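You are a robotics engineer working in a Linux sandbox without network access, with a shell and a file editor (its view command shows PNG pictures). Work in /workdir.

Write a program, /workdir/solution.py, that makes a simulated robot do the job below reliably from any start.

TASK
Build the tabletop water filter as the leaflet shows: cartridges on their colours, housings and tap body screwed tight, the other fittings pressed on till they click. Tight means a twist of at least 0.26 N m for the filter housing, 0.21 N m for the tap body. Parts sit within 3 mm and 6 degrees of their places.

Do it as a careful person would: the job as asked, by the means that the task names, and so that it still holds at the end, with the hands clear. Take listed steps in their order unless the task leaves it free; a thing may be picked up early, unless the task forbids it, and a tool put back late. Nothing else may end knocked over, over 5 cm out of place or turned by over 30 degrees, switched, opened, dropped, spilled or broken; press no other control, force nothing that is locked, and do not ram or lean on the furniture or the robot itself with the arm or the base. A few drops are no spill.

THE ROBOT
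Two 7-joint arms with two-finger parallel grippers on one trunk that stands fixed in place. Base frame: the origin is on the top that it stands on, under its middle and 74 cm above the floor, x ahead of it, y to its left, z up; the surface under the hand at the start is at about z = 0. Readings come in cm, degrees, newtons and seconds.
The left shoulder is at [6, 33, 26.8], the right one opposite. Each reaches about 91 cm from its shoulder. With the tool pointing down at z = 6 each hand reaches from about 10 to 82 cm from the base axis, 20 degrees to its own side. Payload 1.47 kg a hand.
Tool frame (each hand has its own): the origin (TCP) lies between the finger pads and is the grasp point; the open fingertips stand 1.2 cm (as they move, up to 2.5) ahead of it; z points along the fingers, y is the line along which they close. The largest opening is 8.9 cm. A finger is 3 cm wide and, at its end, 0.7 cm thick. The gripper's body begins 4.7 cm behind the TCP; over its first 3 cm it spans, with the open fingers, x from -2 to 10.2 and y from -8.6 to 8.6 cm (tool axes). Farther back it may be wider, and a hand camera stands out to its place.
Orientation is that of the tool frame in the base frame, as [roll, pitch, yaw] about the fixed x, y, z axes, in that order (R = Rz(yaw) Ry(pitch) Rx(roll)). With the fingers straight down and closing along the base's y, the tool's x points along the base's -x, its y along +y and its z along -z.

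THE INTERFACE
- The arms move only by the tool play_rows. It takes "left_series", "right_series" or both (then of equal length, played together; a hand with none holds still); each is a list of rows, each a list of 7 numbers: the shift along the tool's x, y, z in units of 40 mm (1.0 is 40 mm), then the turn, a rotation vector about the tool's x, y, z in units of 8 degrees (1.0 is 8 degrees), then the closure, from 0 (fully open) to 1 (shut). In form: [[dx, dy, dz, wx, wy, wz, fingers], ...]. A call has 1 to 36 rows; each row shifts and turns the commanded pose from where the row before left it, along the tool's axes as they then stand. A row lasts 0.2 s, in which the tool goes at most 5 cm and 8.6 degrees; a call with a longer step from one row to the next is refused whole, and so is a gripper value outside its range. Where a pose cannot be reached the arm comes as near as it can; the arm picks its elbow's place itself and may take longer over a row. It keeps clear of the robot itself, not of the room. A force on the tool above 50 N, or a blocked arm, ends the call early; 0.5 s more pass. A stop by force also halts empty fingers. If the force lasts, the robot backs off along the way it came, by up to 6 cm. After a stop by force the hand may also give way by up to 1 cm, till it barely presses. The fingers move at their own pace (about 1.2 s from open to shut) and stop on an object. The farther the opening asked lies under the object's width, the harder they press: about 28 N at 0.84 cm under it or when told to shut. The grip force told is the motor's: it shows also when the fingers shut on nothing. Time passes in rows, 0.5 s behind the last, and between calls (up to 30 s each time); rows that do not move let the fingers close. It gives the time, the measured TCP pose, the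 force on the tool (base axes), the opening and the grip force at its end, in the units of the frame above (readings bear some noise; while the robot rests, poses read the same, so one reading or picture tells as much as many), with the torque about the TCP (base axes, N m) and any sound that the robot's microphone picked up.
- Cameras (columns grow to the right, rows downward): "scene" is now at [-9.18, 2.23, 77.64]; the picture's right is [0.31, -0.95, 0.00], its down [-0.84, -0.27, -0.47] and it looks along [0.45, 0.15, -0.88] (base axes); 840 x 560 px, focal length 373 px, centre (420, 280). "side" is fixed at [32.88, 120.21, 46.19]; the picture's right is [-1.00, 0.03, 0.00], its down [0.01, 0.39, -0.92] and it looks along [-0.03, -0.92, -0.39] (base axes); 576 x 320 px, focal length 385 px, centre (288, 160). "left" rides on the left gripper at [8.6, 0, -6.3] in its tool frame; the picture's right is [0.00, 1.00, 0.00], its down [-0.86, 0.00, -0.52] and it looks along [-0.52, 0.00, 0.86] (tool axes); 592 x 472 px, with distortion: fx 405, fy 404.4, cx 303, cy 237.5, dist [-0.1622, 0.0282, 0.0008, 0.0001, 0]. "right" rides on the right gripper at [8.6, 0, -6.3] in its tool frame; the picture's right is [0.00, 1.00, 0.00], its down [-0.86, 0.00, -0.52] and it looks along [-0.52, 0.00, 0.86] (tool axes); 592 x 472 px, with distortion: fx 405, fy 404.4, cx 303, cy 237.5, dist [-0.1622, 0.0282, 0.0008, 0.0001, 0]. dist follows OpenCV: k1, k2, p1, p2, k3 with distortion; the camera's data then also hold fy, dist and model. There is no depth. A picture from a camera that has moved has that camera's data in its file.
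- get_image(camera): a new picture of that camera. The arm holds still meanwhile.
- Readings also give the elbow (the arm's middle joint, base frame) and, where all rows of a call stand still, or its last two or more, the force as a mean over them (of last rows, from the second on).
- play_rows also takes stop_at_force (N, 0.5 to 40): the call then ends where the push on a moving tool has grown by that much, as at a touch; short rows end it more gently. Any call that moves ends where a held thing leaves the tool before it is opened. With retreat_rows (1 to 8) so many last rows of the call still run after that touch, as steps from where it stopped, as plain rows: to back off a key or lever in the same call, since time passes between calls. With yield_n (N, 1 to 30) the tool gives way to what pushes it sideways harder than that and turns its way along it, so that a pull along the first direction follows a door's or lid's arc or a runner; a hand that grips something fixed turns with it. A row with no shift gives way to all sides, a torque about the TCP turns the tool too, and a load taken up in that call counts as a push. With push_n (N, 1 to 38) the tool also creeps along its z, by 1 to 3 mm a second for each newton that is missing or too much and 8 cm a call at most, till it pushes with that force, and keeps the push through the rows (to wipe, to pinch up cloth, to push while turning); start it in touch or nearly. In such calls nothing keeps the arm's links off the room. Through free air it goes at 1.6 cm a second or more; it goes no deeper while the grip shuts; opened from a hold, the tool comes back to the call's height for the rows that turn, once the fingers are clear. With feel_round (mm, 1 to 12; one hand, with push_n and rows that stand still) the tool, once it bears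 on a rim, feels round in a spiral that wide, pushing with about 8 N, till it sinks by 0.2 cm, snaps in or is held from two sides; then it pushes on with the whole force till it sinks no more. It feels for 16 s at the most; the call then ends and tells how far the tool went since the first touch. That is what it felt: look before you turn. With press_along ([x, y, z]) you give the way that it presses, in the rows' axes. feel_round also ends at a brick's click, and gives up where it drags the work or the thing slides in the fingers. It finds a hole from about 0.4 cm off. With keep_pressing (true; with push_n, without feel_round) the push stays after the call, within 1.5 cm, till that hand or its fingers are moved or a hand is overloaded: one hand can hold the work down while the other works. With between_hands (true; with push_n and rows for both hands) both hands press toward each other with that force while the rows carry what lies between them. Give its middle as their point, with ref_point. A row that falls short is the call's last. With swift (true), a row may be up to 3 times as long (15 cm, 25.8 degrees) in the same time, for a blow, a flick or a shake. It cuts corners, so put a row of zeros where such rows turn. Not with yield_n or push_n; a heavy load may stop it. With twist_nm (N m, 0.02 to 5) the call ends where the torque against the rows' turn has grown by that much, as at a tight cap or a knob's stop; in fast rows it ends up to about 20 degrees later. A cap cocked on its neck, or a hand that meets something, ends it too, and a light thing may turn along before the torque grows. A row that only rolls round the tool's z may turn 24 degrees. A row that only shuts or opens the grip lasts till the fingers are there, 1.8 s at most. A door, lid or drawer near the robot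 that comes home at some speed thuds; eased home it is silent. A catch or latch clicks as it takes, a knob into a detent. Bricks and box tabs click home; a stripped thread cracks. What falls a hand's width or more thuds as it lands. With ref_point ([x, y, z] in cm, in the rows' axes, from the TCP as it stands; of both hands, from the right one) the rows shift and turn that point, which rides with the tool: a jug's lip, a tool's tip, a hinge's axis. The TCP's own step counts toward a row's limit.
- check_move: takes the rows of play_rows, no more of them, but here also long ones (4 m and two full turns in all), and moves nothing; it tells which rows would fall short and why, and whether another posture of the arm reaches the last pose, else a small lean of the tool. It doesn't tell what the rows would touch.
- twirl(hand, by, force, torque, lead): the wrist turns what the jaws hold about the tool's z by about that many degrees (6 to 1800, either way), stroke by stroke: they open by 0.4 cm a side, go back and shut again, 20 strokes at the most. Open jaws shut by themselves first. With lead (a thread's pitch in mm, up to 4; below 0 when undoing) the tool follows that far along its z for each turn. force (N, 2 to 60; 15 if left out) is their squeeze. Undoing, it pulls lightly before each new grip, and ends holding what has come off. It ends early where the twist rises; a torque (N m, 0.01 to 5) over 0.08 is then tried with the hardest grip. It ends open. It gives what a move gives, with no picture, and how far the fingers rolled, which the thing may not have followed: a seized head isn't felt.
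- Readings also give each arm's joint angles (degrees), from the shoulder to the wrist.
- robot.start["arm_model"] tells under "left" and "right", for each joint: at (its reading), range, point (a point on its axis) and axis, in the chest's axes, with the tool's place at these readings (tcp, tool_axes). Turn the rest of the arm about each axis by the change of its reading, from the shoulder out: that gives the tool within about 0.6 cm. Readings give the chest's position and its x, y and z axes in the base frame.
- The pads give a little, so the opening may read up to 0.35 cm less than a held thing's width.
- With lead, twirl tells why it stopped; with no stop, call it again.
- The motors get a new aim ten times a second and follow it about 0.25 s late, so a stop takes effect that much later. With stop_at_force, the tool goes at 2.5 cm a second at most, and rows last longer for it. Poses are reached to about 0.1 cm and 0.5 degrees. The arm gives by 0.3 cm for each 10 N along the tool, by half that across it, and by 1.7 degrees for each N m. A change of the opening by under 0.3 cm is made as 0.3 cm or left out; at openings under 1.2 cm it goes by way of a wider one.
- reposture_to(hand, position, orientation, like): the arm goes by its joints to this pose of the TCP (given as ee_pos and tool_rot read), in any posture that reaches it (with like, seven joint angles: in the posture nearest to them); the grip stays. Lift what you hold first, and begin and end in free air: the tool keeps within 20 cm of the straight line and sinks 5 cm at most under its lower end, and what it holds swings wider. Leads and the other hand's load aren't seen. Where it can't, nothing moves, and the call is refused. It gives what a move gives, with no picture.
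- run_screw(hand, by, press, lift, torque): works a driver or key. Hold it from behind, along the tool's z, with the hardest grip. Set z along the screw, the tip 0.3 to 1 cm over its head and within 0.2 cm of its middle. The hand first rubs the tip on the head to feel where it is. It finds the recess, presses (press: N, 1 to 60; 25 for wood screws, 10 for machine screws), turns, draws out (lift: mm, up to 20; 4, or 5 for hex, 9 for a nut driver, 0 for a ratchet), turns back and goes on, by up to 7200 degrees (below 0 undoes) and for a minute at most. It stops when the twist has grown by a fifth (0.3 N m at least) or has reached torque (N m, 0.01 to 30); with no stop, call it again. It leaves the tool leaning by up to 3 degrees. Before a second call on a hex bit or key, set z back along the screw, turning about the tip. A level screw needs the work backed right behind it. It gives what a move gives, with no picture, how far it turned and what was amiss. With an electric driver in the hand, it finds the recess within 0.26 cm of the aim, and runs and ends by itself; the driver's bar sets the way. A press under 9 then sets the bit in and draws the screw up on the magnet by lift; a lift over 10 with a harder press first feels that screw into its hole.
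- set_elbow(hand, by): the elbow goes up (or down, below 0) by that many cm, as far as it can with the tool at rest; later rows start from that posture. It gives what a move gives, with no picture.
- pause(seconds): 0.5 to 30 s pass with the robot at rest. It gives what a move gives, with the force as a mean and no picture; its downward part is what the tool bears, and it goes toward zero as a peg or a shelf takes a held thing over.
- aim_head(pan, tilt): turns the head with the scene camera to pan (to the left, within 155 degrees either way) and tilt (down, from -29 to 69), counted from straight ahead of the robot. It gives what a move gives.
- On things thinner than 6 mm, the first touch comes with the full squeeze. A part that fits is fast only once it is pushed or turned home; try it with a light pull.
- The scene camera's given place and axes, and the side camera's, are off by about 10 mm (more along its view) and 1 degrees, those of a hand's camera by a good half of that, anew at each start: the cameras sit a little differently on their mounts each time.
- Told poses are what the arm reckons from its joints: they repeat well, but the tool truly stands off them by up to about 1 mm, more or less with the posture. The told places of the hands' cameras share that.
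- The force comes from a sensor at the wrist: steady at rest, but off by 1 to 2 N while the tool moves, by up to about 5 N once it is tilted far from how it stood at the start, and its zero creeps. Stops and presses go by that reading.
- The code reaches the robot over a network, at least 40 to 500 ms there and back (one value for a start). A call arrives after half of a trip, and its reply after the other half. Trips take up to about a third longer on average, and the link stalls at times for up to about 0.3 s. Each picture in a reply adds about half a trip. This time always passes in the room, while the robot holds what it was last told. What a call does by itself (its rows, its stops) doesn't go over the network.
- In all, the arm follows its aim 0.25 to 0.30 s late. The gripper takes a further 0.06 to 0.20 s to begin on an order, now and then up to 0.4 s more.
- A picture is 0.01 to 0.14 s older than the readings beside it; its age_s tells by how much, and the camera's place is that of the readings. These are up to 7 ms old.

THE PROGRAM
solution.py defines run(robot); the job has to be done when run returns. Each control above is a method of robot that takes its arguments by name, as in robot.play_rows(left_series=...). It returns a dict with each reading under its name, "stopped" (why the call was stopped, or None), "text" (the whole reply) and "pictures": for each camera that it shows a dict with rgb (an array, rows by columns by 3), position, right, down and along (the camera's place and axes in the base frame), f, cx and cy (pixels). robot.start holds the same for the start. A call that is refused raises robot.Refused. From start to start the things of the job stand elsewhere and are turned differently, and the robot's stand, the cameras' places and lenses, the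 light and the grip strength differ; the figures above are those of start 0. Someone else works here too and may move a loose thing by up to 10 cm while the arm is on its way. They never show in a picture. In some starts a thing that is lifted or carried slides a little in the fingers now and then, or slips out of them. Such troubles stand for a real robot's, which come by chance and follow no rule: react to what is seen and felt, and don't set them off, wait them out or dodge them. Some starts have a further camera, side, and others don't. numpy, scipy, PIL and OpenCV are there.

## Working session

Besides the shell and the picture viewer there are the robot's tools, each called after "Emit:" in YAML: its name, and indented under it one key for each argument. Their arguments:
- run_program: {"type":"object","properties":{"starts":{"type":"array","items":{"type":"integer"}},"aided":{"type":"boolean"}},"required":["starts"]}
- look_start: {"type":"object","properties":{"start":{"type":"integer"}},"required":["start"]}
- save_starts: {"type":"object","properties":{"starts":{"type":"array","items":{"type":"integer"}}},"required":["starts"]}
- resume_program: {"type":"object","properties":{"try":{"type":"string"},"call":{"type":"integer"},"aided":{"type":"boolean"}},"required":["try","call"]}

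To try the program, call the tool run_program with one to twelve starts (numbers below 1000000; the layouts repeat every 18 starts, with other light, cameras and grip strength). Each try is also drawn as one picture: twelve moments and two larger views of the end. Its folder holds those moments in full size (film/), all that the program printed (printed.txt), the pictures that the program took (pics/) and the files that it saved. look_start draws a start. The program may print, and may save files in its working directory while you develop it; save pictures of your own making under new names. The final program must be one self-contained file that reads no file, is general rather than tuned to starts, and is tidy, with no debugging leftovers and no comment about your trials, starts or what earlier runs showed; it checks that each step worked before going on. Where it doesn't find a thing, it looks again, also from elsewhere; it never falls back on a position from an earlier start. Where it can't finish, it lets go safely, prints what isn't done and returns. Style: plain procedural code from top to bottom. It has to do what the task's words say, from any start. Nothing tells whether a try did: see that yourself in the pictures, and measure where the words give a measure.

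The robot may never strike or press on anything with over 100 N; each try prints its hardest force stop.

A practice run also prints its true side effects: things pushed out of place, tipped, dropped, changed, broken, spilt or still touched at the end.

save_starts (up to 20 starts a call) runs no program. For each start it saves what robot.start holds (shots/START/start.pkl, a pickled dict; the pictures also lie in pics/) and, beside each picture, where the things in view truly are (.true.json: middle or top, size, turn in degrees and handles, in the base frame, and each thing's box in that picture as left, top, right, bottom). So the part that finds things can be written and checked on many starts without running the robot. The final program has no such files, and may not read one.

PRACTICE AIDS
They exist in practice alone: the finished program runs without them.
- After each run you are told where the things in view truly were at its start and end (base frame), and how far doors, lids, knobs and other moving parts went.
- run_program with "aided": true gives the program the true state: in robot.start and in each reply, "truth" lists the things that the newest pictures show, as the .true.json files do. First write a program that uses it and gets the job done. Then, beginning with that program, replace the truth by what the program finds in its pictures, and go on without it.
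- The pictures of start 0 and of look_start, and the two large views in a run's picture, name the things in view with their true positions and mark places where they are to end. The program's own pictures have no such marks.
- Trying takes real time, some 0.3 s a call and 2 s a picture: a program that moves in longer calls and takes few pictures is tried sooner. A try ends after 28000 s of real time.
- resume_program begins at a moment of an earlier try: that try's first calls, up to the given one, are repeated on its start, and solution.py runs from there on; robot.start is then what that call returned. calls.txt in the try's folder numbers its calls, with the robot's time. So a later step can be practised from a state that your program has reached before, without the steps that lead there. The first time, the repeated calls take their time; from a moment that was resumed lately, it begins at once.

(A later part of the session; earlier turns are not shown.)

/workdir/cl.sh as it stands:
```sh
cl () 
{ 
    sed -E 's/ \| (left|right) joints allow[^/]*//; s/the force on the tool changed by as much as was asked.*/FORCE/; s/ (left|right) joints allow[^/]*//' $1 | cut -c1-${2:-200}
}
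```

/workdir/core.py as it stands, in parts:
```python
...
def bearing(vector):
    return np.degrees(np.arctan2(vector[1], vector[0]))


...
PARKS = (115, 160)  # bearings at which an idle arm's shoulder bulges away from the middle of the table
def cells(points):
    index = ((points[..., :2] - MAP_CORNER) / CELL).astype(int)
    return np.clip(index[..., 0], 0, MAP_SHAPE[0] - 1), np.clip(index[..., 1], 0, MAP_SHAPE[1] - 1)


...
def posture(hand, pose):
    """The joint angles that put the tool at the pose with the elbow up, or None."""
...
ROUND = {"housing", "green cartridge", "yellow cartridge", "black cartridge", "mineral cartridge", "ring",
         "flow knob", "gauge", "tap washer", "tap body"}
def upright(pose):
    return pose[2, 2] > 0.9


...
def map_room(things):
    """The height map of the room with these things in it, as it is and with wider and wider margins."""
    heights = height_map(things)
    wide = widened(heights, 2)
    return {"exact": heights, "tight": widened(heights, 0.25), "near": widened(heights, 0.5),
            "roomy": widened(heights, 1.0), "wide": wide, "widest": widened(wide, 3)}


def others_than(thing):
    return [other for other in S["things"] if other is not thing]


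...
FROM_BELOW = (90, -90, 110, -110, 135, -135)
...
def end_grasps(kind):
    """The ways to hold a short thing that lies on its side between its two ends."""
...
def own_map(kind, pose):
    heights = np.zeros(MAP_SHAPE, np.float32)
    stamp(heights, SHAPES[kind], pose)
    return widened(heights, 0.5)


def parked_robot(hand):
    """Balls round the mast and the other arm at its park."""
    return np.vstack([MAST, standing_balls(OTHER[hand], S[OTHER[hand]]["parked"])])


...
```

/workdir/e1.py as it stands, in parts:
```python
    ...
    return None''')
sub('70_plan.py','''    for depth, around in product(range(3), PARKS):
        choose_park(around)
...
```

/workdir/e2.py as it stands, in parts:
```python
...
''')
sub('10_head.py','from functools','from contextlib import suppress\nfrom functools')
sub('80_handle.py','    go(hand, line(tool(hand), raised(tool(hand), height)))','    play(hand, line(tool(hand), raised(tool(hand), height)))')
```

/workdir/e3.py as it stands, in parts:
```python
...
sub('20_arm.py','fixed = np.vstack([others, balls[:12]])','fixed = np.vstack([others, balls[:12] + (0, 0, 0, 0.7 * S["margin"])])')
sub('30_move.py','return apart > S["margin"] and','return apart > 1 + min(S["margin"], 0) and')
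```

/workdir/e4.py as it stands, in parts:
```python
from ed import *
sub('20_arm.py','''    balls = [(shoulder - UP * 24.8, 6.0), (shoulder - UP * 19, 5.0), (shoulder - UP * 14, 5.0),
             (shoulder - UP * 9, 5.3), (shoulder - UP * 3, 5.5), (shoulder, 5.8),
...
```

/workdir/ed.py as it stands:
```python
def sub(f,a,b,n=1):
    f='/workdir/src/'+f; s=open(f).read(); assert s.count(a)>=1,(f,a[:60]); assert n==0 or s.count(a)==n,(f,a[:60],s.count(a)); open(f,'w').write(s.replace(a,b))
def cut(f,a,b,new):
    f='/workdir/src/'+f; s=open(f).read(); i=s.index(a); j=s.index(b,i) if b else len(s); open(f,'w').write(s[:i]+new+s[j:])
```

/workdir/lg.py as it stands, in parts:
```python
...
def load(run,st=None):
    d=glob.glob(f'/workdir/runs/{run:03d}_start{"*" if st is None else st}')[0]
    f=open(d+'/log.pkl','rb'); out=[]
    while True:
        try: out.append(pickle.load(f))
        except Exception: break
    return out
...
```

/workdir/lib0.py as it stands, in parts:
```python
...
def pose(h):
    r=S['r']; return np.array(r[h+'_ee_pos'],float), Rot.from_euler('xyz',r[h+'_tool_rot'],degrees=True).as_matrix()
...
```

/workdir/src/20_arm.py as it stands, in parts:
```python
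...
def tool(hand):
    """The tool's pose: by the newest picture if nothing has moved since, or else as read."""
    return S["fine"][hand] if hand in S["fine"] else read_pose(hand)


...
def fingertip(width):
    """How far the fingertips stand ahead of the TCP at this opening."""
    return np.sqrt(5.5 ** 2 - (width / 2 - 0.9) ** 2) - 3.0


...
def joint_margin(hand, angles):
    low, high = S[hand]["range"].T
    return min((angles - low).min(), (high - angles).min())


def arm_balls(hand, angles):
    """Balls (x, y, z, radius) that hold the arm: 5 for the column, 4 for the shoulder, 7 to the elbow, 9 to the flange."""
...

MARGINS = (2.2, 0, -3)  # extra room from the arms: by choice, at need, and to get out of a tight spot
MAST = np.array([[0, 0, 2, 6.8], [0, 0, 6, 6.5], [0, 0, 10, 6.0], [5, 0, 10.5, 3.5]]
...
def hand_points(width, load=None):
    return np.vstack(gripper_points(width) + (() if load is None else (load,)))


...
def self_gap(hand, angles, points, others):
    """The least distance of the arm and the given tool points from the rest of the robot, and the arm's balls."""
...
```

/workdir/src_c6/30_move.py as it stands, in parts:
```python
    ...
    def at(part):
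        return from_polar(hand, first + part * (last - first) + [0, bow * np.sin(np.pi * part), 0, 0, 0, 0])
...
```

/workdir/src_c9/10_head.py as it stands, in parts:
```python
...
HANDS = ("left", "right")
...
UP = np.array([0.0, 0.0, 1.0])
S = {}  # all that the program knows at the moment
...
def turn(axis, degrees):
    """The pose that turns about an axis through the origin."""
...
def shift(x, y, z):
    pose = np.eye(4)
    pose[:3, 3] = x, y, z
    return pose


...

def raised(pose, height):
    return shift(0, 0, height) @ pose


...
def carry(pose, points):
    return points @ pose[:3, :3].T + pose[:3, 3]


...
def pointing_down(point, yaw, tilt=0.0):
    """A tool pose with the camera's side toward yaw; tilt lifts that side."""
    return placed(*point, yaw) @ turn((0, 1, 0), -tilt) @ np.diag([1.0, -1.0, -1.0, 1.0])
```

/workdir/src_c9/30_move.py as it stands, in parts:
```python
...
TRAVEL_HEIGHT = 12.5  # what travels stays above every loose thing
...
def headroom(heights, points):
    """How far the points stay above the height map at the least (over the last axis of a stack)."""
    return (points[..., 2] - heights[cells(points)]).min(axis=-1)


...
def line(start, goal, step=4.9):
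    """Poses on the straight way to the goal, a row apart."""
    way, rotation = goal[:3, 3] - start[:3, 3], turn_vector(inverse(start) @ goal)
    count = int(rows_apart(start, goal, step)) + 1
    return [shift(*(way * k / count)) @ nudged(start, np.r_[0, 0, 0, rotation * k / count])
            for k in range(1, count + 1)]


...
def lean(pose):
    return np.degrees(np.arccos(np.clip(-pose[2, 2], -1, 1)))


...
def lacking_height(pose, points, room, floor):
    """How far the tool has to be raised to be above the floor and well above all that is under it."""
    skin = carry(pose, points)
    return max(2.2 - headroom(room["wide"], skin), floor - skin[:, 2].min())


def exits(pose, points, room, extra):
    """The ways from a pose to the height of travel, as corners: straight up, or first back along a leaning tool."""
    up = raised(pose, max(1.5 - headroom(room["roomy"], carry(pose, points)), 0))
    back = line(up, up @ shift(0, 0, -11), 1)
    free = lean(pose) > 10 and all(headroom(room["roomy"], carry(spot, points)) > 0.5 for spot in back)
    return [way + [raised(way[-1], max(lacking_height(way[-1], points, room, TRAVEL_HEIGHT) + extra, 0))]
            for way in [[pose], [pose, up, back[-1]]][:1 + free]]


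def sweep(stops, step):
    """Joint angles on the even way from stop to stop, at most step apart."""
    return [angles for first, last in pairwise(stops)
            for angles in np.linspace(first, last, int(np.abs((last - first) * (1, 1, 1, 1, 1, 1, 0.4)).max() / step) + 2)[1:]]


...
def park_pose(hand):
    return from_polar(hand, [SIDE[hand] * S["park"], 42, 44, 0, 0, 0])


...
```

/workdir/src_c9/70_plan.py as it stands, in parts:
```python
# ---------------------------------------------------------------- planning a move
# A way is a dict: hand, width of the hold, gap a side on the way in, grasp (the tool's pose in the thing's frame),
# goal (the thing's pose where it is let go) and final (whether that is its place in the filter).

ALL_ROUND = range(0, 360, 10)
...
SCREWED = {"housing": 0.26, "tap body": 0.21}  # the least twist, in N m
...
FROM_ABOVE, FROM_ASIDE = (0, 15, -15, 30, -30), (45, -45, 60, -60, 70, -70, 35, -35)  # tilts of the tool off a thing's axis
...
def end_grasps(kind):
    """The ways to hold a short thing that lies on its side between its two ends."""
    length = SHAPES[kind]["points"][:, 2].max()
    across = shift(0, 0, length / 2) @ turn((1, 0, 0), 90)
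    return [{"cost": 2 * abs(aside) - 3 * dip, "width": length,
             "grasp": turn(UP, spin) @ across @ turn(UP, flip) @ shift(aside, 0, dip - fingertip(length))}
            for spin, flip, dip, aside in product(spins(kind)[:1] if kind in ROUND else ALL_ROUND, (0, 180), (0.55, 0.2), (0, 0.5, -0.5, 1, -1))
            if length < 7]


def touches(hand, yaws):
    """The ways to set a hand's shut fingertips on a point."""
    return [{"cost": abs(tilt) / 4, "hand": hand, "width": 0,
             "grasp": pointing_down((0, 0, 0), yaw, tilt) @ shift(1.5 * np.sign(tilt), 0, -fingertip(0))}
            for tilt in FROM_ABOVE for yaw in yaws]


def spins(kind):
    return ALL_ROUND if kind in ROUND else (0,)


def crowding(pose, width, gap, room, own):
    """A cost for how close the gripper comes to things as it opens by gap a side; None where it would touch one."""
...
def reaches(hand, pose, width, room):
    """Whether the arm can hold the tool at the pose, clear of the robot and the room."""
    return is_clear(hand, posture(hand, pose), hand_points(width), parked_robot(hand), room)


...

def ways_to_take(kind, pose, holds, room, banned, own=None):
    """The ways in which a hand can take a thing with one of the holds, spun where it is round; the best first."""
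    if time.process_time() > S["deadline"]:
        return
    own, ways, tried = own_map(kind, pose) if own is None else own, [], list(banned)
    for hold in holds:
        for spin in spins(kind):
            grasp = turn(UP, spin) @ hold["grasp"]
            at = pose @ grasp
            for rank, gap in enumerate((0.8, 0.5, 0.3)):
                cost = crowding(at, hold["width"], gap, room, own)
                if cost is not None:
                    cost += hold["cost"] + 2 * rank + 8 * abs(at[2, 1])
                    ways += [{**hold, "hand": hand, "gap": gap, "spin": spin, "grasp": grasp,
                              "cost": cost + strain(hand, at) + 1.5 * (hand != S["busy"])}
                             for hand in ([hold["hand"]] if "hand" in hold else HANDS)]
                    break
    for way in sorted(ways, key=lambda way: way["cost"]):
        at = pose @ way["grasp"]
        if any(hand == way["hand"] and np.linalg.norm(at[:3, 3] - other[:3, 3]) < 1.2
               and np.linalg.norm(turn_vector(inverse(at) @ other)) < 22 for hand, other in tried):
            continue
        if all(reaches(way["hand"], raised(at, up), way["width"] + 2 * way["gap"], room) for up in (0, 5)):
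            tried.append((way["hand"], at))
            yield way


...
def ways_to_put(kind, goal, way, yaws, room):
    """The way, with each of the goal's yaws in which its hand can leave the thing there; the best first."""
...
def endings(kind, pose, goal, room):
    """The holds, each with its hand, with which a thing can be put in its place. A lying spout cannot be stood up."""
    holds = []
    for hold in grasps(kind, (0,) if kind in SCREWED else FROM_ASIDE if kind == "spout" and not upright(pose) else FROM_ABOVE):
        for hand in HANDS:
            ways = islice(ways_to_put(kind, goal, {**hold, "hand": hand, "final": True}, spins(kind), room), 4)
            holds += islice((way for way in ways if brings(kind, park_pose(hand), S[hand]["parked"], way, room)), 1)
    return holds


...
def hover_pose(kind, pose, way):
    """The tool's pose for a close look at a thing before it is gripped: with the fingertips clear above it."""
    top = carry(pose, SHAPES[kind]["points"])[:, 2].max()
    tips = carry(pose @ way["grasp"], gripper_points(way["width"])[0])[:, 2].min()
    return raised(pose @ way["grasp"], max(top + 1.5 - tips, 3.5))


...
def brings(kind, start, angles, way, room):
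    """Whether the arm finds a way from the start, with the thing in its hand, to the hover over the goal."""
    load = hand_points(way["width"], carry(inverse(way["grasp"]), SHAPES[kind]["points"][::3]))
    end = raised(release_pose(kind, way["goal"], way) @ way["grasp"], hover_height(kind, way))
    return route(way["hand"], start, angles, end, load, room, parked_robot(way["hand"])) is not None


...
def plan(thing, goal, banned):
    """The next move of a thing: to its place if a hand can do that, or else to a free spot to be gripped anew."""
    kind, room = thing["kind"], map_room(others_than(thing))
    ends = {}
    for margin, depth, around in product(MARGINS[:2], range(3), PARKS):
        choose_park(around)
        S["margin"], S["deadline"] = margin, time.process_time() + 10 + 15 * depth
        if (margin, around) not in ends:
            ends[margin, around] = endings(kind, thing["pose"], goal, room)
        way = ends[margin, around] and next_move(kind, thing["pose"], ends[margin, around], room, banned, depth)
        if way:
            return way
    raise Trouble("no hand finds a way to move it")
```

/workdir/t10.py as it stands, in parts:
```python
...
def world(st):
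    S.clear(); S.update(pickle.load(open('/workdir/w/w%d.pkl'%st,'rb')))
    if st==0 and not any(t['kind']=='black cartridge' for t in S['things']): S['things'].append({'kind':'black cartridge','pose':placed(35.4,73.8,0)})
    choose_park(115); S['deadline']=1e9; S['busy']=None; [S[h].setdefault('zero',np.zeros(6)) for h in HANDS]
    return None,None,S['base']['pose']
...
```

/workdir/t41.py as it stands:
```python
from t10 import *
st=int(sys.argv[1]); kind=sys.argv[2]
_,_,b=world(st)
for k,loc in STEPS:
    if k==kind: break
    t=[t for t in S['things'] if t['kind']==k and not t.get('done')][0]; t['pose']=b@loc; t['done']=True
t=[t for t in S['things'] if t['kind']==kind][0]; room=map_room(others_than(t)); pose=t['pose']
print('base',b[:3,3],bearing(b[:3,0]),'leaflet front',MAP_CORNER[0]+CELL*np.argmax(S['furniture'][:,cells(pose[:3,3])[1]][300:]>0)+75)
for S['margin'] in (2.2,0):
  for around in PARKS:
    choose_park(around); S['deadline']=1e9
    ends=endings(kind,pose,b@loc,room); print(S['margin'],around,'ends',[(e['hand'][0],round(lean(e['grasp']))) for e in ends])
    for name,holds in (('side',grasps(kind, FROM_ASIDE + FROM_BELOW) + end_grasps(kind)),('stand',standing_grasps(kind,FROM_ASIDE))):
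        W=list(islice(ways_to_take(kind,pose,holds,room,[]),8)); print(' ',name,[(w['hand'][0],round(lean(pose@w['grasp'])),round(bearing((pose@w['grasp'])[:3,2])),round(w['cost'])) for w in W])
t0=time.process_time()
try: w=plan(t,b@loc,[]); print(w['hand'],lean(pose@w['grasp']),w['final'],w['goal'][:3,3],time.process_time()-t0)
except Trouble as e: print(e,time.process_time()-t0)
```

```bash
cd /workdir && cat > e5.py <<'EOF'
from ed import *
sub('10_head.py','''def raised(pose, height):
    return shift(0, 0, height) @ pose
''','''def raised(pose, height, slant=UP):
    return shift(*(height * slant)) @ pose
''')
cut('30_move.py','def exits(','def sweep(','''def exits(pose, points, room, extra):
    """The ways from a pose to the height of travel, as corners: straight up, or first back along a leaning tool."""
    ways = [[pose]]
    for lift in sorted({max(1.5 - headroom(room["roomy"], carry(pose, points)), 0), 0}, reverse=True):
        back = line(raised(pose, lift), raised(pose, lift) @ shift(0, 0, -11), 1)
        if lean(pose) > 10 and all(headroom(room["roomy"], carry(spot, points)) > 0.5 for spot in back):
            ways.append([pose, raised(pose, lift), back[-1]])
    return [way + [raised(way[-1], max(lacking_height(way[-1], points, room, TRAVEL_HEIGHT) + extra, 0))] for way in ways]


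''')
sub('70_plan.py','''def touches(hand, yaws):''','''def askew_grasps(kind):
    """The ways to hold an elbow with the edges of the pads, which may then be turned a little off its nose."""
    return [{"cost": 0, "width": 1.8, "tips": tip,
             "grasp": turn(UP, 90 + angle) @ pointing_down((1.05, 0, tip), flip) @ shift(0, 0, -fingertip(1.8))}
            for angle, flip, tip in product((20, -20), (0, 180), (1.0, 1.8)) if kind.endswith("elbow")]


def touches(hand, yaws):''')
sub('70_plan.py','''def ways_to_take(kind, pose, holds, room, banned, own=None):''','''def way_in(way, at, room, own):
    """The slant along which the hand can come to its grip: from straight above, or else along the tool; or None."""
    hand, width, gap = way["hand"], way["width"], way["gap"]
    if not reaches(hand, at, width + 2 * gap, room):
        return None
    for slant in (UP, at[:3, 2] / at[2, 2])[:1 + (14 < lean(at) < 56)]:
        if (all(reaches(hand, raised(at, up, slant), width + 2 * gap, room) for up in (5, 2.5))
                and all(crowding(raised(at, up, slant), width, gap, room, own) is not None for up in (0.7, 1.5, 2.5, 4))):
            return slant
    return None


def ways_to_take(kind, pose, holds, room, banned, own=None):''')
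sub('70_plan.py','''        if all(reaches(way["hand"], raised(at, up), way["width"] + 2 * way["gap"], room) for up in (0, 5)):
            tried.append((way["hand"], at))
''','''        way["slant"] = way_in(way, at, room, own)
        if way["slant"] is not None:
            tried.append((way["hand"], at))
''')
sub('70_plan.py','''    holds = []
    for hold in grasps(kind, (0,) if kind in SCREWED else FROM_ASIDE if kind == "spout" and not upright(pose) else FROM_ABOVE):
        for hand in HANDS:
            ways = islice(ways_to_put(kind, goal, {**hold, "hand": hand, "final": True}, spins(kind), room), 4)
            holds += islice((way for way in ways if brings(kind, park_pose(hand), S[hand]["parked"], way, room)), 1)
    return holds
''','''    ends, tilts = [], (0,) if kind in SCREWED else FROM_ASIDE if kind == "spout" and not upright(pose) else FROM_ABOVE
    for holds in (grasps(kind, tilts), askew_grasps(kind)):
        for hold, hand in product(holds, HANDS):
            ways = islice(ways_to_put(kind, goal, {**hold, "hand": hand, "final": True}, spins(kind), room), 4)
            ends += islice((way for way in ways if brings(kind, park_pose(hand), S[hand]["parked"], way, room)), 1)
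        if ends:
            break
    return ends
''')
sub('70_plan.py','''    return raised(pose @ way["grasp"], max(top + 1.5 - tips, 3.5))''','''    return raised(pose @ way["grasp"], max(top + 1.5 - tips, 3.5), way["slant"])''')
sub('70_plan.py','''# A way is a dict: hand, width of the hold, gap a side on the way in, grasp (the tool's pose in the thing's frame),
# goal (the thing's pose where it is let go) and final (whether that is its place in the filter).''','''# A way is a dict: hand, width of the hold, gap a side and slant on the way in, grasp (the tool's pose in the thing's
# frame), goal (the thing's pose where it is let go) and final (whether that is its place in the filter).''')
EOF
python3 e5.py && python3 build.py && python3 t41.py 13 'red elbow' | cut -c1-200; python3 t41.py 6 'orange elbow' | cut -c1-200
```

```text
base [31.73 24.13 -0.02] -31.528524907717337 leaflet front 51.5
2.2 115 ends []
  side [('r', 4, 77, 1), ('l', 6, -106, 2), ('l', 6, -106, 2), ('r', 4, 77, 3), ('r', 6, -106, 4), ('l', 24, 75, 4), ('r', 14, 75, 5), ('r', 34, 75, 5)]
  stand []
2.2 160 ends []
  side [('r', 4, 77, 1), ('l', 6, -106, 2), ('l', 6, -106, 2), ('r', 4, 77, 3), ('r', 6, -106, 4), ('l', 24, 75, 4), ('r', 14, 75, 5), ('r', 34, 75, 5)]
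  stand []
0 115 ends []
  side [('r', 4, 77, 1), ('l', 6, -106, 2), ('l', 6, -106, 2), ('r', 4, 77, 3), ('r', 6, -106, 4), ('l', 24, 75, 4), ('r', 14, 75, 5), ('r', 34, 75, 5)]
  stand []
0 160 ends [('r', 0)]
  side [('r', 4, 77, 1), ('l', 6, -106, 2), ('l', 6, -106, 2), ('r', 4, 77, 3), ('r', 6, -106, 4), ('l', 24, 75, 4), ('r', 14, 75, 5), ('r', 34, 75, 5)]
  stand []
right 4.012405076075292 False [16.55 11.6   0.9 ] 1.556179396
base [28.24 -1.19 -0.06] -89.82145159638758 leaflet front 47.0
2.2 115 ends [('l', 0), ('r', 0), ('l', 15), ('r', 15), ('l', 15), ('r', 15), ('l', 15), ('r', 15), ('l', 30), ('r', 30), ('l', 30), ('r', 30)]
  side []
  stand []
2.2 160 ends [('l', 0), ('r', 0), ('l', 15), ('r', 15), ('l', 15), ('r', 15), ('l', 15), ('r', 15), ('l', 30), ('r', 30), ('l', 30), ('r', 30)]
  side []
  stand []
0 115 ends [('l', 0), ('r', 0), ('l', 15), ('r', 15), ('l', 15), ('r', 15), ('l', 15), ('r', 15), ('l', 30), ('r', 30), ('l', 30), ('r', 30)]
  side []
  stand []
0 160 ends [('l', 0), ('r', 0), ('l', 15), ('r', 15), ('l', 15), ('r', 15), ('l', 15), ('r', 15), ('l', 30), ('r', 30), ('l', 30), ('r', 30)]
  side []
  stand []
no hand finds a way to move it 4.884526052000001
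```

```bash
cd /workdir && cat > t44.py <<'EOF'
from t10 import *
st=int(sys.argv[1]); kind=sys.argv[2]
_,_,b=world(st)
t=[t for t in S['things'] if t['kind']==kind][0]; room=map_room(others_than(t)); pose=t['pose']; own=own_map(kind,pose); S['margin']=0
out=[]
for name,holds in (('side',grasps(kind, FROM_ASIDE + FROM_BELOW)),('end',end_grasps(kind))):
  for hold in holds:
    at=pose@hold['grasp']; c=crowding(at,hold['width'],0.3,room,own)
    if c is None: continue
    for h in HANDS:
        a=posture(h,at)
        if a is None: continue
        P=hand_points(hold['width']+.6)[::3]; g,balls=self_gap(h,a,P,parked_robot(h)); q=carry(at,P); B=arm_balls('right',a if h=='right' else S['right']['parked'])[1][:5]
        d=np.linalg.norm(q[:,None]-B[:,:3],axis=2)-B[:,3]; i,j=np.unravel_index(d.argmin(),d.shape)
        out.append((min(g,joint_margin(h,a)-5),'%s %s lean %.0f toward %.0f cam %.0f w %.1f cost %.1f | m%.0f gap %.1f col %.1f %s z %.1f | %s'%(name,h,lean(at),bearing(-at[:3,2]),bearing(at[:3,0]),hold['width'],hold['cost'],joint_margin(h,a),g,d.min(),P[i].round(1),q[i,2],a.round())))
for g,s in sorted(out,reverse=True)[:14]: print(s)
print(S['furniture'][cells(pose[:3,3])],S['right']['range'].T)
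EOF
python3 t44.py 6 'orange elbow'
```

```text
end right lean 34 toward -133 cam -133 w 3.4 cost 0.4 | m8 gap 0.6 col 0.6 [-1.5  2.7  2.4] z 1.9 | [-119.  -15.   -6.  173.    4.   56.    6.]
end right lean 34 toward -133 cam -133 w 3.4 cost 0.3 | m7 gap 0.2 col 0.2 [-1.5  2.7  2.4] z 1.9 | [-118.  -17.   -7.  174.    4.   56.    6.]
end right lean 34 toward -133 cam -133 w 3.4 cost 1.4 | m7 gap 0.1 col 0.1 [-1.5  2.7  2.4] z 2.2 | [-118.  -17.   -6.  174.    4.   57.    6.]
end right lean 24 toward -133 cam -133 w 3.4 cost -0.6 | m-0 gap 0.8 col 0.9 [-1.5  3.4 -0.2] z 3.7 | [-119.  -30.   -5.  181.    2.   52.    8.]
end right lean 24 toward -133 cam -133 w 3.4 cost 0.4 | m-1 gap 0.4 col 0.4 [-1.5  3.4 -0.2] z 4.0 | [-119.  -32.   -5.  182.    2.   54.    9.]
end left lean 56 toward 47 cam -133 w 3.4 cost 0.3 | m55 gap -6.5 col -6.5 [-1.7  3.8 -7.7] z 5.7 | [  69.   58.   24.   81.   73.   25. -120.]
end left lean 66 toward 47 cam -133 w 3.4 cost 0.3 | m37 gap -6.6 col -6.6 [ 0.9  5.  -7.7] z 6.6 | [  69.   59.   21.   82.   91.   35. -138.]
end right lean 24 toward -133 cam -133 w 3.4 cost 1.4 | m-2 gap -0.1 col -0.1 [-1.5  3.4 -0.2] z 4.2 | [-119.  -35.   -6.  183.    1.   56.    9.]
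end left lean 46 toward 47 cam -133 w 3.4 cost 1.4 | m62 gap -6.7 col -6.3 [-1.7  3.8 -7.7] z 7.3 | [ 74.  56.  19.  81.  54.  23. -98.]
end left lean 56 toward 47 cam -133 w 3.4 cost 1.4 | m54 gap -6.8 col -6.8 [-1.7  3.8 -7.7] z 5.9 | [  69.   57.   24.   82.   74.   25. -121.]
end left lean 46 toward 47 cam -133 w 3.4 cost 0.3 | m61 gap -7.0 col -6.3 [-1.7  3.8 -7.7] z 7.1 | [ 75.  57.  19.  80.  54.  23. -98.]
end left lean 36 toward 47 cam -133 w 3.4 cost 0.4 | m63 gap -7.2 col -5.1 [-1.7  3.8 -7.7] z 8.2 | [ 80.  55.  12.  77.  37.  27. -78.]
end left lean 36 toward 47 cam -133 w 3.4 cost 0.3 | m62 gap -7.3 col -4.7 [-1.7  3.8 -7.7] z 8.2 | [ 81.  56.  12.  76.  37.  28. -77.]
end left lean 36 toward 47 cam -133 w 3.4 cost 1.4 | m62 gap -7.4 col -4.7 [-1.7  3.8 -7.7] z 8.5 | [ 81.  56.  12.  77.  37.  28. -77.]
0.0 [[-175. -116. -175.   -3. -175.  -95. -175.]
 [ 175.  118.  175.  181.  175.  178.  175.]]
```

Emit:
look_start:
  start: 6

```text
t: 0.0
left_ee_pos: [40.13, 23.06, 33.24]
left_tool_rot: [180.0, 0.0, -179.9]
left_contact_force: [0.0, 0.0, 0.0]
left_torque: [0.0, 0.0, 0.0]
left_opening: 8.88
left_gripper_force: 0.0
left_joint angles: [36.2, -25.1, -15.8, 123.0, -6.7, 81.4, -157.1]
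left_elbow: [0.48, 38.81, 55.52]
right_ee_pos: [35.7, -16.07, 31.74]
right_tool_rot: [179.9, 0.0, -180.0]
right_contact_force: [0.0, 0.0, 0.0]
right_torque: [0.0, 0.0, 0.0]
right_opening: 8.88
right_gripper_force: 0.1
right_joint angles: [59.9, -29.8, -23.4, 127.5, -11.5, 80.4, -138.8]
right_elbow: [2.61, -42.99, 54.58]
chest position: [-0.0, -0.01, 26.79]
chest axes: [[1.0, 0.0, 0.0], [0.0, 1.0, 0.0], [0.0, 0.0, 1.0]]
head pan, tilt: [-0.8, 65.2]
pictures: runs/013_start6/pics/000_scene.png, runs/013_start6/pics/000_right.png, runs/013_start6/pics/000_left.png, runs/013_start6/pics/000_side.png
```

View /workdir/runs/013_start6/pics/000_scene.png

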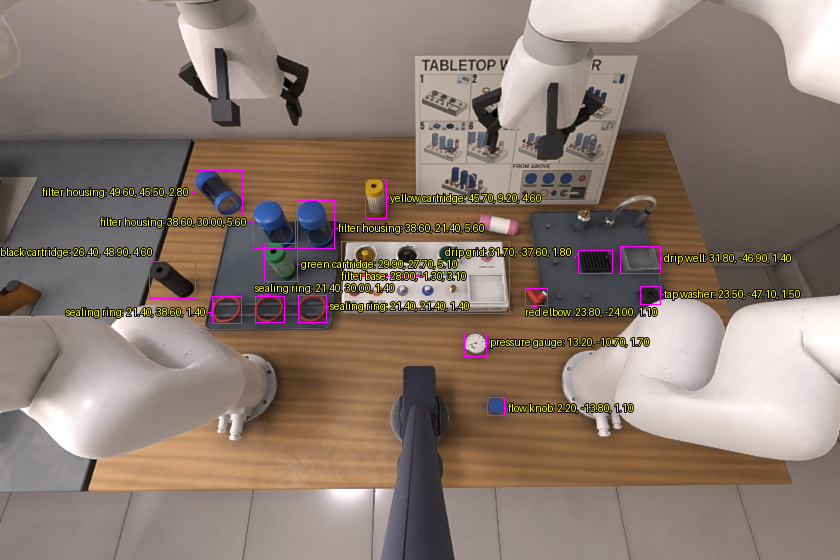

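```bash
cd /workdir && ls shots | head -30; python3 - <<'EOF'
import json
T=json.load(open('/workdir/shots/6/pics/000_scene.true.json')) if __import__('os').path.exists('/workdir/shots/6/pics/000_scene.true.json') else None
import glob
for f in glob.glob('/workdir/shots/6/**/*.true.json',recursive=True):
    T=json.load(open(f)); T=T if isinstance(T,list) else T.get('things',T)
    for t in T:
        if 'elbow' in t['name']: print(f[-25:],t)
EOF
```

```text
0
1
10
11
12
13
14
15
16
17
2
3
4
5
6
7
8
9
6/pics/000_side.true.json {'name': 'red elbow', 'centre': [23.8, -24.0, 1.1], 'size': [1.8, 2.8, 3.4], 'yaw': 122.0, 'tilt': 90, 'foot_top_z': [-0.3, 2.5]}
/pics/000_scene.true.json {'name': 'red elbow', 'centre': [23.8, -24.0, 1.1], 'size': [1.8, 2.8, 3.4], 'yaw': 122.0, 'tilt': 90, 'foot_top_z': [-0.3, 2.5], 'box': [525, 288, 547, 305]}
/pics/000_right.true.json {'name': 'red elbow', 'centre': [23.8, -24.0, 1.1], 'size': [1.8, 2.8, 3.4], 'yaw': 122.0, 'tilt': 90, 'foot_top_z': [-0.3, 2.5], 'box': [181, -31, 235, -5]}
6/pics/000_left.true.json {'name': 'red elbow', 'centre': [23.8, -24.0, 1.1], 'size': [1.8, 2.8, 3.4], 'yaw': 122.0, 'tilt': 90, 'foot_top_z': [-0.3, 2.5]}
```

```bash
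cd /workdir && cat > e6.py <<'EOF'
from ed import *
sub('70_plan.py','''            for spin, flip, dip, aside in product(spins(kind)[:1] if kind in ROUND else ALL_ROUND, (0, 180), (0.55, 0.2), (0, 0.5, -0.5, 1, -1))
            if length < 7]''','''            for spin, flip in product((0,) if kind in ROUND else ALL_ROUND, (0, 180))
            for dip, aside in product((0.55, 0.2, -0.1), (0, 0.5, -0.5, 1, -1, 1.3, -1.3)) if length < 7]''')
sub('70_plan.py','''"cost": 2 * abs(aside) - 3 * dip''','''"cost": 3 * aside ** 2 + 10 * (0.55 - dip) ** 2 - 1.5''')
sub('20_arm.py','''MARGINS = (2.2, 0, -3)  # extra room from the arms: by choice, at need, and to get out of a tight spot''','''MARGINS = (2.2, 0, -0.8, -3)  # extra room from the arms: by choice, at need, at the least, and to get out of a tight spot''')
sub('70_plan.py','product(MARGINS[:2], range(3), PARKS)','product(MARGINS[:3], range(3), PARKS)')
EOF
python3 e6.py && python3 build.py && python3 t44.py 6 'orange elbow' | head -8; python3 t41.py 6 'orange elbow' | tail -1
```

```text
end right lean 34 toward -133 cam -133 w 3.4 cost 2.7 | m9 gap 1.1 col 1.1 [-1.5  2.7  2.4] z 1.9 | [-119.  -14.   -6.  172.    4.   56.    5.]
end right lean 34 toward -133 cam -133 w 3.4 cost 0.5 | m8 gap 0.6 col 0.6 [-1.5  2.7  2.4] z 1.9 | [-119.  -15.   -6.  173.    4.   56.    6.]
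end right lean 34 toward -133 cam -133 w 3.4 cost 3.5 | m8 gap 0.6 col 0.6 [-1.5  2.7  2.4] z 2.1 | [-119.  -16.   -6.  173.    4.   57.    6.]
end right lean 44 toward -133 cam -133 w 3.4 cost 5.7 | m17 gap 0.2 col 0.2 [-1.5  2.7  2.4] z 2.7 | [-119.   -3.   -6.  164.    5.   63.    3.]
end right lean 34 toward -133 cam -133 w 3.4 cost 1.5 | m7 gap 0.2 col 0.2 [-1.5  2.7  2.4] z 1.9 | [-118.  -17.   -7.  174.    4.   56.    6.]
end right lean 34 toward -133 cam -133 w 3.4 cost 2.7 | m7 gap 0.1 col 0.1 [-1.5  2.7  2.4] z 2.2 | [-118.  -17.   -6.  174.    4.   57.    6.]
end right lean 34 toward -133 cam -133 w 3.4 cost 5.7 | m8 gap 0.1 col 0.1 [-1.5  2.7  2.4] z 2.4 | [-119.  -18.   -6.  173.    3.   58.    6.]
end right lean 44 toward -133 cam -133 w 3.4 cost 7.8 | m16 gap -0.1 col -0.1 [-1.5  2.7  2.4] z 3.0 | [-119.   -4.   -6.  165.    5.   63.    3.]
right 34.00611079548096 False [40.55  2.6   0.9 ] 2.1108007219999996
```

```bash
cd /workdir && sed -n 85,150p x/run.py; . ./cl.sh; for d in runs/012_*; do echo == $d; cl $d/notes.txt 170 | grep -E '^[0-9]' | grep -E 'tamp|after|press|drag|bear' | head -24; done; cat t34.py
```

```text
== runs/012_start24
# in-place fits on recorded pictures
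from dv import *
import glob,sys
TN={'housing':'filter housing','ring':'sealing ring','gauge':'pressure gauge'}
for d in sorted(glob.glob('runs/0*_start*')):
    run,st=int(d[5:8]),int(d.split('start')[1])
    if run<int(sys.argv[1]): continue
    N=[l for l in open(d+'/notes.txt') if l[0].isdigit() and ' after ' in l and any(k in l for k in sys.argv[2:])]
    if not N: continue
    L,V=state(run,st,0); F=sorted(glob.glob(d+'/state*.pkl'))
    for l in N:
        w=l.split(); n=int(w[0]); kind=' '.join(w[3:5]) if w[4][0].isalpha() else w[3]
        S.update(pickle.load(open([f for f in F if int(f[-8:-4])<n][-1],'rb'))); v=[v for v in V if v['n']==n][0]
        way={'goal':S['base']['pose']@STEPS[S['step']][1]}; core.note=lambda *a,**k:None; find_base(v,way); t0=time.process_time()
        p,q=seen_on_seat(v,kind,way['goal'],[t for t in S['things'] if t['kind']!=kind])
        print(run,st,n,kind,'%.2f'%q,six(inverse(way['goal'])@p),l[l.index('true'):].strip(),'%.1fs'%(time.process_time()-t0))sed: can't read runs/012_start24/notes.txt: No such file or directory
```

```bash
cd /workdir && ls x runs | tr '\n' ' '; grep -ln 'drag' x/*.py; for f in $(grep -ln 'drag' x/*.py); do echo $f; grep -n -B12 -A22 'drag' $f | head -80; done
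```

```text
runs: 002_start0 003_start0 004_start0 005_start16 005_start2 005_start6 005_start9 006_start0 006_start1 006_start10 006_start11 006_start2 006_start3 006_start4 006_start5 006_start6 006_start7 006_start8 006_start9 007_start1 007_start18 007_start4 007_start8 007_start9 008_start12 008_start13 008_start14 009_start15 009_start16 009_start17 010_start19 010_start20 010_start21 010_start22 011_start23 011_start24 011_start25 011_start26 012_start24 013_start6  x: e1.py full.py guard.py mech1.py ring.py run.py survey.py x/ring.py
x/run.py
x/ring.py
1-_aim_of=aim_of
2-def aim_of(kind,way):
3-    a=_aim_of(kind,way)
4-    return shift(*(0.2*heading(90*_ST)))@a if kind=='ring' and way['final'] and S.get('step')==0 else a
5-_tamp=tamp; _push=push
6-def tamp(thing,way,newtons):
7-    global push
8-    hand=way['hand']; hs=heading(bearing(-thing['pose'][:3,2])); note('TAMP',newtons)
9-    if newtons==10: return _tamp(thing,way,10)
10-    if newtons==16:
11-        def push(hand,forces,floor):
12:            play(hand,[raised(tool(hand),-0.4)]*2); note('dragA',felt(hand)); play(hand,[shift(*(0.45*hs))@tool(hand)]*3); note('dragB',felt(hand))
13-        try: return _tamp(thing,way,16)
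14-        finally: push=_push
15-    for yaw in sorted((bearing(hs),bearing(hs)+180),key=lambda y:abs(polar(hand,pointing_down(way['goal'][:3,3],y))[5])):
16-        aim=pointing_down(way['goal'][:3,3]+UP*(0.35+fingertip(5.3)),yaw); S[hand]['grip']=6.4
17-        travel(hand,raised(aim,3)); set_grip(hand,6.4); note('sq',lower(hand,aim,4)); set_grip(hand,5.2); note('sq',opening(hand),S['reading'][hand+'_gripper_force']); set_grip(hand,6.4); rise(hand,7); break
18-_fit=fit
19-def fit(thing,way):
20-    try: _fit(thing,way)
21-    except Trouble as e:
22-        if thing['kind']!='ring' or S[way['hand']]['load'] is not None: raise
23-        note('GIVEUP ring'); thing.update(pose=way['goal'],mounted=True)
x/run.py
18-WHICH={}
19-_aim_of=aim_of
20-def aim_of(kind,way):
21-    a=_aim_of(kind,way)
22-    return shift(*(0.2*heading(90*_ST)))@a if kind=='ring' and way['final'] and S.get('step')==0 else a
23-_tamp=tamp; _push=push
24-def tamp(thing,way,newtons):
25-    global push
26-    hand=way['hand']; hs=heading(bearing(-thing['pose'][:3,2])); note('TAMP',newtons)
27-    if newtons==10: return _tamp(thing,way,10)
28-    if newtons==16:
29-        def push(hand,forces,floor):
30:            play(hand,[raised(tool(hand),-0.4)]*2); note('dragA',felt(hand)); play(hand,[shift(*(0.45*hs))@tool(hand)]*3); note('dragB',felt(hand))
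31-        try: return _tamp(thing,way,16)
32-        finally: push=_push
33-    for yaw in sorted((bearing(hs),bearing(hs)+180),key=lambda y:abs(polar(hand,pointing_down(way['goal'][:3,3],y))[5])):
34-        aim=pointing_down(way['goal'][:3,3]+UP*(0.35+fingertip(5.3)),yaw); S[hand]['grip']=6.4
35-        travel(hand,raised(aim,3)); set_grip(hand,6.4); note('sq',lower(hand,aim,4)); set_grip(hand,5.2); note('sq',opening(hand),S['reading'][hand+'_gripper_force']); set_grip(hand,6.4); rise(hand,7); break
36-_fit=fit
37-def fit(thing,way):
38-    try: _fit(thing,way)
39-    except Trouble as e:
40-        if thing['kind']!='ring' or S[way['hand']]['load'] is not None: raise
41-        note('GIVEUP ring'); thing.update(pose=way['goal'],mounted=True)
```

```bash
cd /workdir && . ./cl.sh; for d in runs/010_* runs/011_*; do echo == $d; cl $d/notes.txt 150 | grep -E '^[0-9]' | grep -E 'TAMP|after ring|drag|bear ring|GIVEUP|sq |push 10' | head -22; done
```

```text
== runs/010_start19
55 115 after ring 0.61 [-0.03 -0.02 0.67 -4.29 6.22 0.59] 0.58 true [0.08 0.05 -0.30 12.0 -64.0]
58 121 bear ring 0.78 0.09
60 122 after ring 0.73 [0 -0.01 0.76 -0.80 7.45 0.48] 0.70 true [0.07 -0.03 -0.20 12.0 -65.0]
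71 144 after ring 0.35 [0 -0.04 0.61 0.53 -0.22 0.50] 0.35 true [0.05 -0.03 -0.20 12.0 -65.0]
72 144 after ring 0.27 [-0.06 -0.08 0.43 0.09 0.09 -0.13] 0.29 true [0.05 -0.03 -0.20 12.0 -65.0]
83 169 after ring 0.34 [0 -0.05 0.05 1.10 0.02 1.13] 0 true [0.04 -0.08 0.40 0 -107.0]
== runs/010_start20
55 117 after ring 0.43 [0.17 0.09 0.54 -0.12 -0.78 0.75] 0.42 true [0.07 0 -0.30 13.0 -12.0]
58 123 bear ring 0.91 0.30
60 124 after ring 0.70 [0 0.03 0.73 7.87 -1.17 -2.00] 0.70 true [0.07 -0.07 -0.20 13.0 -13.0]
73 145 after ring 0.44 [0.01 -0.04 0.78 -0.18 0.83 0.09] 0.44 true [0.08 0.05 0.40 13.0 -122.0]
74 145 after ring 0.50 [0.01 -0.05 0.76 -0.37 0.65 -0.78] 0.50 true [0.08 0.05 0.40 13.0 -122.0]
85 166 after ring 0.09 [-0.02 0.02 0.29 0.14 0.03 0.08] 0 true [-0.04 0.04 -0.10 10.0 -13.0]
== runs/010_start21
55 105 after ring 0.54 [0 0.04 -0.01 -1.39 -0.56 0.37] 0.54 true [0.09 0.02 -0.10 0 -131.0]
65 122 after ring 0.56 [0 -0.01 -0.02 -0.14 -1.23 0.20] 0.55 true [0.03 -0.08 -0.10 0 -152.0]
86 160 after ring 0.61 [-0.04 -0.09 0.08 0.01 -1.70 -1.69] 0.62 true [0.05 -0.06 -0.10 0 -46.0]
== runs/010_start22
58 126 after ring 0.53 [-0.04 -0.08 0.07 -0.09 -0.79 0.60] 0.52 true [0.16 -0.13 -0.10 0 -68.0]
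68 144 after ring 0.62 [-0.02 -0.01 0.80 -5.38 3.75 0.37] 0.59 true [0.15 -0.06 -0.20 14.0 -124.0]
71 150 bear ring 1.03 0.09
73 151 after ring 0.74 [0.03 0.03 0.88 -6.26 2.91 0.97] 0.74 true [0.14 -0.03 -0.20 14.0 -124.0]
84 173 after ring 0.44 [-0.06 -0.03 0.74 0.26 -0.79 0.89] 0.44 true [0.16 -0.05 -0.20 14.0 -124.0]
85 173 after ring 0.44 [-0.07 -0.03 0.76 0.16 -0.84 0.01] 0.44 true [0.16 -0.04 -0.20 14.0 -124.0]
== runs/011_start23
58 120 after ring 0.73 [0.06 0.14 0.67 -7.95 -10.3 -3.65] true [0.12 -0.29 -0.20 19.0 123.0]
58 120 TAMP 10
61 127 bear ring -0.43 15.0
62 129 push 10 [0 -0.30 -0.50] [-0.10 0.10 -0.45] 
65 131 after ring 0.64 [0.03 0.15 0.84 -16.5 0.34 -0.23] true [0.18 -0.26 -0.10 18.0 121.0]
65 131 TAMP 16
68 139 bear ring -0.13 0
69 140 dragA [-4.20 4.30 11.2 -0.02 -0.06 0.01]
70 141 dragB [1.00 -2.50 6.00 -0.20 -0.12 0]
72 142 after ring 0.67 [0.02 -0.09 -0.02 0.22 -0.16 -0.80] true [-0.02 -0.10 -0.10 0 120.0]
90 177 after ring 0.74 [0 -0.03 0.71 -13.3 0.89 -5.98] true [0.06 0.04 -0.30 14.0 -125.0]
90 177 TAMP 10
93 183 bear ring -0.37 15.0
94 184 push 10 [-0.80 -0.40 0.50] [-0.06 -0.13 -0.50] 
97 187 after ring 0.68 [0.02 0.01 0.77 -11.1 7.28 0.03] true [0.06 0.02 -0.30 14.0 -125.0]
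97 187 TAMP 16
100 194 bear ring -0.13 0
101 196 dragA [-1.00 -3.90 9.30 -0.13 -0.01 0]
102 197 dragB [3.10 0 6.20 0.02 -0.07 0]
104 198 after ring 0.74 [0.04 -0.05 0.03 1.23 -0.50 -0.79] true [0.06 -0.05 -0.10 0 -124.0]
126 245 after ring 0.75 [0.03 0.10 0 0.37 0.44 -2.17] true [0 -0.09 -0.10 0 72.0]
== runs/011_start24
58 133 after ring 0.68 [0.09 0.04 0.87 -10.0 11.0 -2.07] true [0.23 -0.01 -0.50 18.0 -126.0]
58 133 TAMP 10
61 141 bear ring -0.31 15.0
62 143 push 10 [0 0 0.10] [-0.13 -0.20 -0.54] 
65 145 after ring 0.68 [0.08 0.02 0.86 -8.99 10.4 0.45] true [0.23 -0.05 -0.50 18.0 -126.0]
65 145 TAMP 16
68 153 bear ring -0.14 0
69 154 dragA [-2.20 -3.60 8.40 -0.03 -0.05 -0.02]
70 156 dragB [2.80 -1.10 6.00 0 -0.21 -0.01]
72 157 after ring 0.66 [-0.01 -0.08 0.01 -0.30 -0.36 -3.53] true [0.01 -0.14 -0.10 0 -127.0]
98 213 after ring 0.76 [-0.03 -0.10 0 -0.30 -0.30 0.60] true [0.05 -0.01 -0.10 0 -132.0]
117 257 after ring 0.76 [-0.01 -0.02 0.68 -13.1 0.99 0.77] true [0.03 0.04 -0.30 11.0 -57.0]
117 257 TAMP 10
120 267 bear ring -0.04 0
121 268 push 10 [-1.00 -1.60 8.30] [-0.03 -0.07 -0.07] 
124 271 after ring 0.65 [-0.05 -0.05 0.07 1.07 -0.27 0.15] true [0.04 -0.07 -0.10 0 -59.0]
== runs/011_start25
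54 111 after ring 0.67 [-0.06 0.12 0.98 -13.6 -9.07 2.17] true [0.16 0.24 -0.40 18.0 -124.0]
54 111 TAMP 10
59 122 bear ring -0.40 15.0
60 123 push 10 [1.30 -2.70 1.30] [-0.09 -0.03 -0.41] 
63 125 after ring 0.61 [0.01 0.12 1.17 -8.45 -8.97 2.57] true [0.09 0.28 0.30 11.0 -124.0]
63 125 TAMP 16
66 132 bear ring -0.39 15.0
67 133 dragA [0.60 -0.60 0.80 -0.03 -0.05 0]
68 134 dragB [0 0 -0.10 0.01 0 0.01]
70 135 after ring 0.63 [0.10 0.16 0.90 -0.42 -13.2 3.22] true [0.10 0.26 0.40 10.0 -124.0]
70 135 TAMP 22
73 142 sq 0
74 143 sq 5.25 1.90
77 146 after ring 0.74 [0.01 -0.01 0.81 -14.6 3.53 2.31] true [0.11 -0.01 -0.30 16.0 -122.0]
77 146 GIVEUP ring
92 176 after ring 0.79 [0.08 0.01 0.01 0.41 0.29 0.03] true [-0.03 -0.01 -0.10 0 62.0]
106 201 after ring 0.72 [0.04 0.01 -0.01 0.04 0.65 0.77] true [0.07 0.06 -0.10 0 -13.0]
== runs/011_start26
56 113 after ring 0.76 [0.03 0.06 -0.01 -0.28 -0.37 -2.22] true [0.10 -0.03 -0.10 0 -108.0]
66 134 after ring 0.76 [-0.04 -0.10 0 -0.32 -0.21 -1.62] true [-0.05 -0.04 -0.10 0 156.0]
83 168 after ring 0.62 [-0.11 -0.06 0 -0.57 0.60 0.91] true [0.02 -0.02 -0.10 0 -66.0]
```

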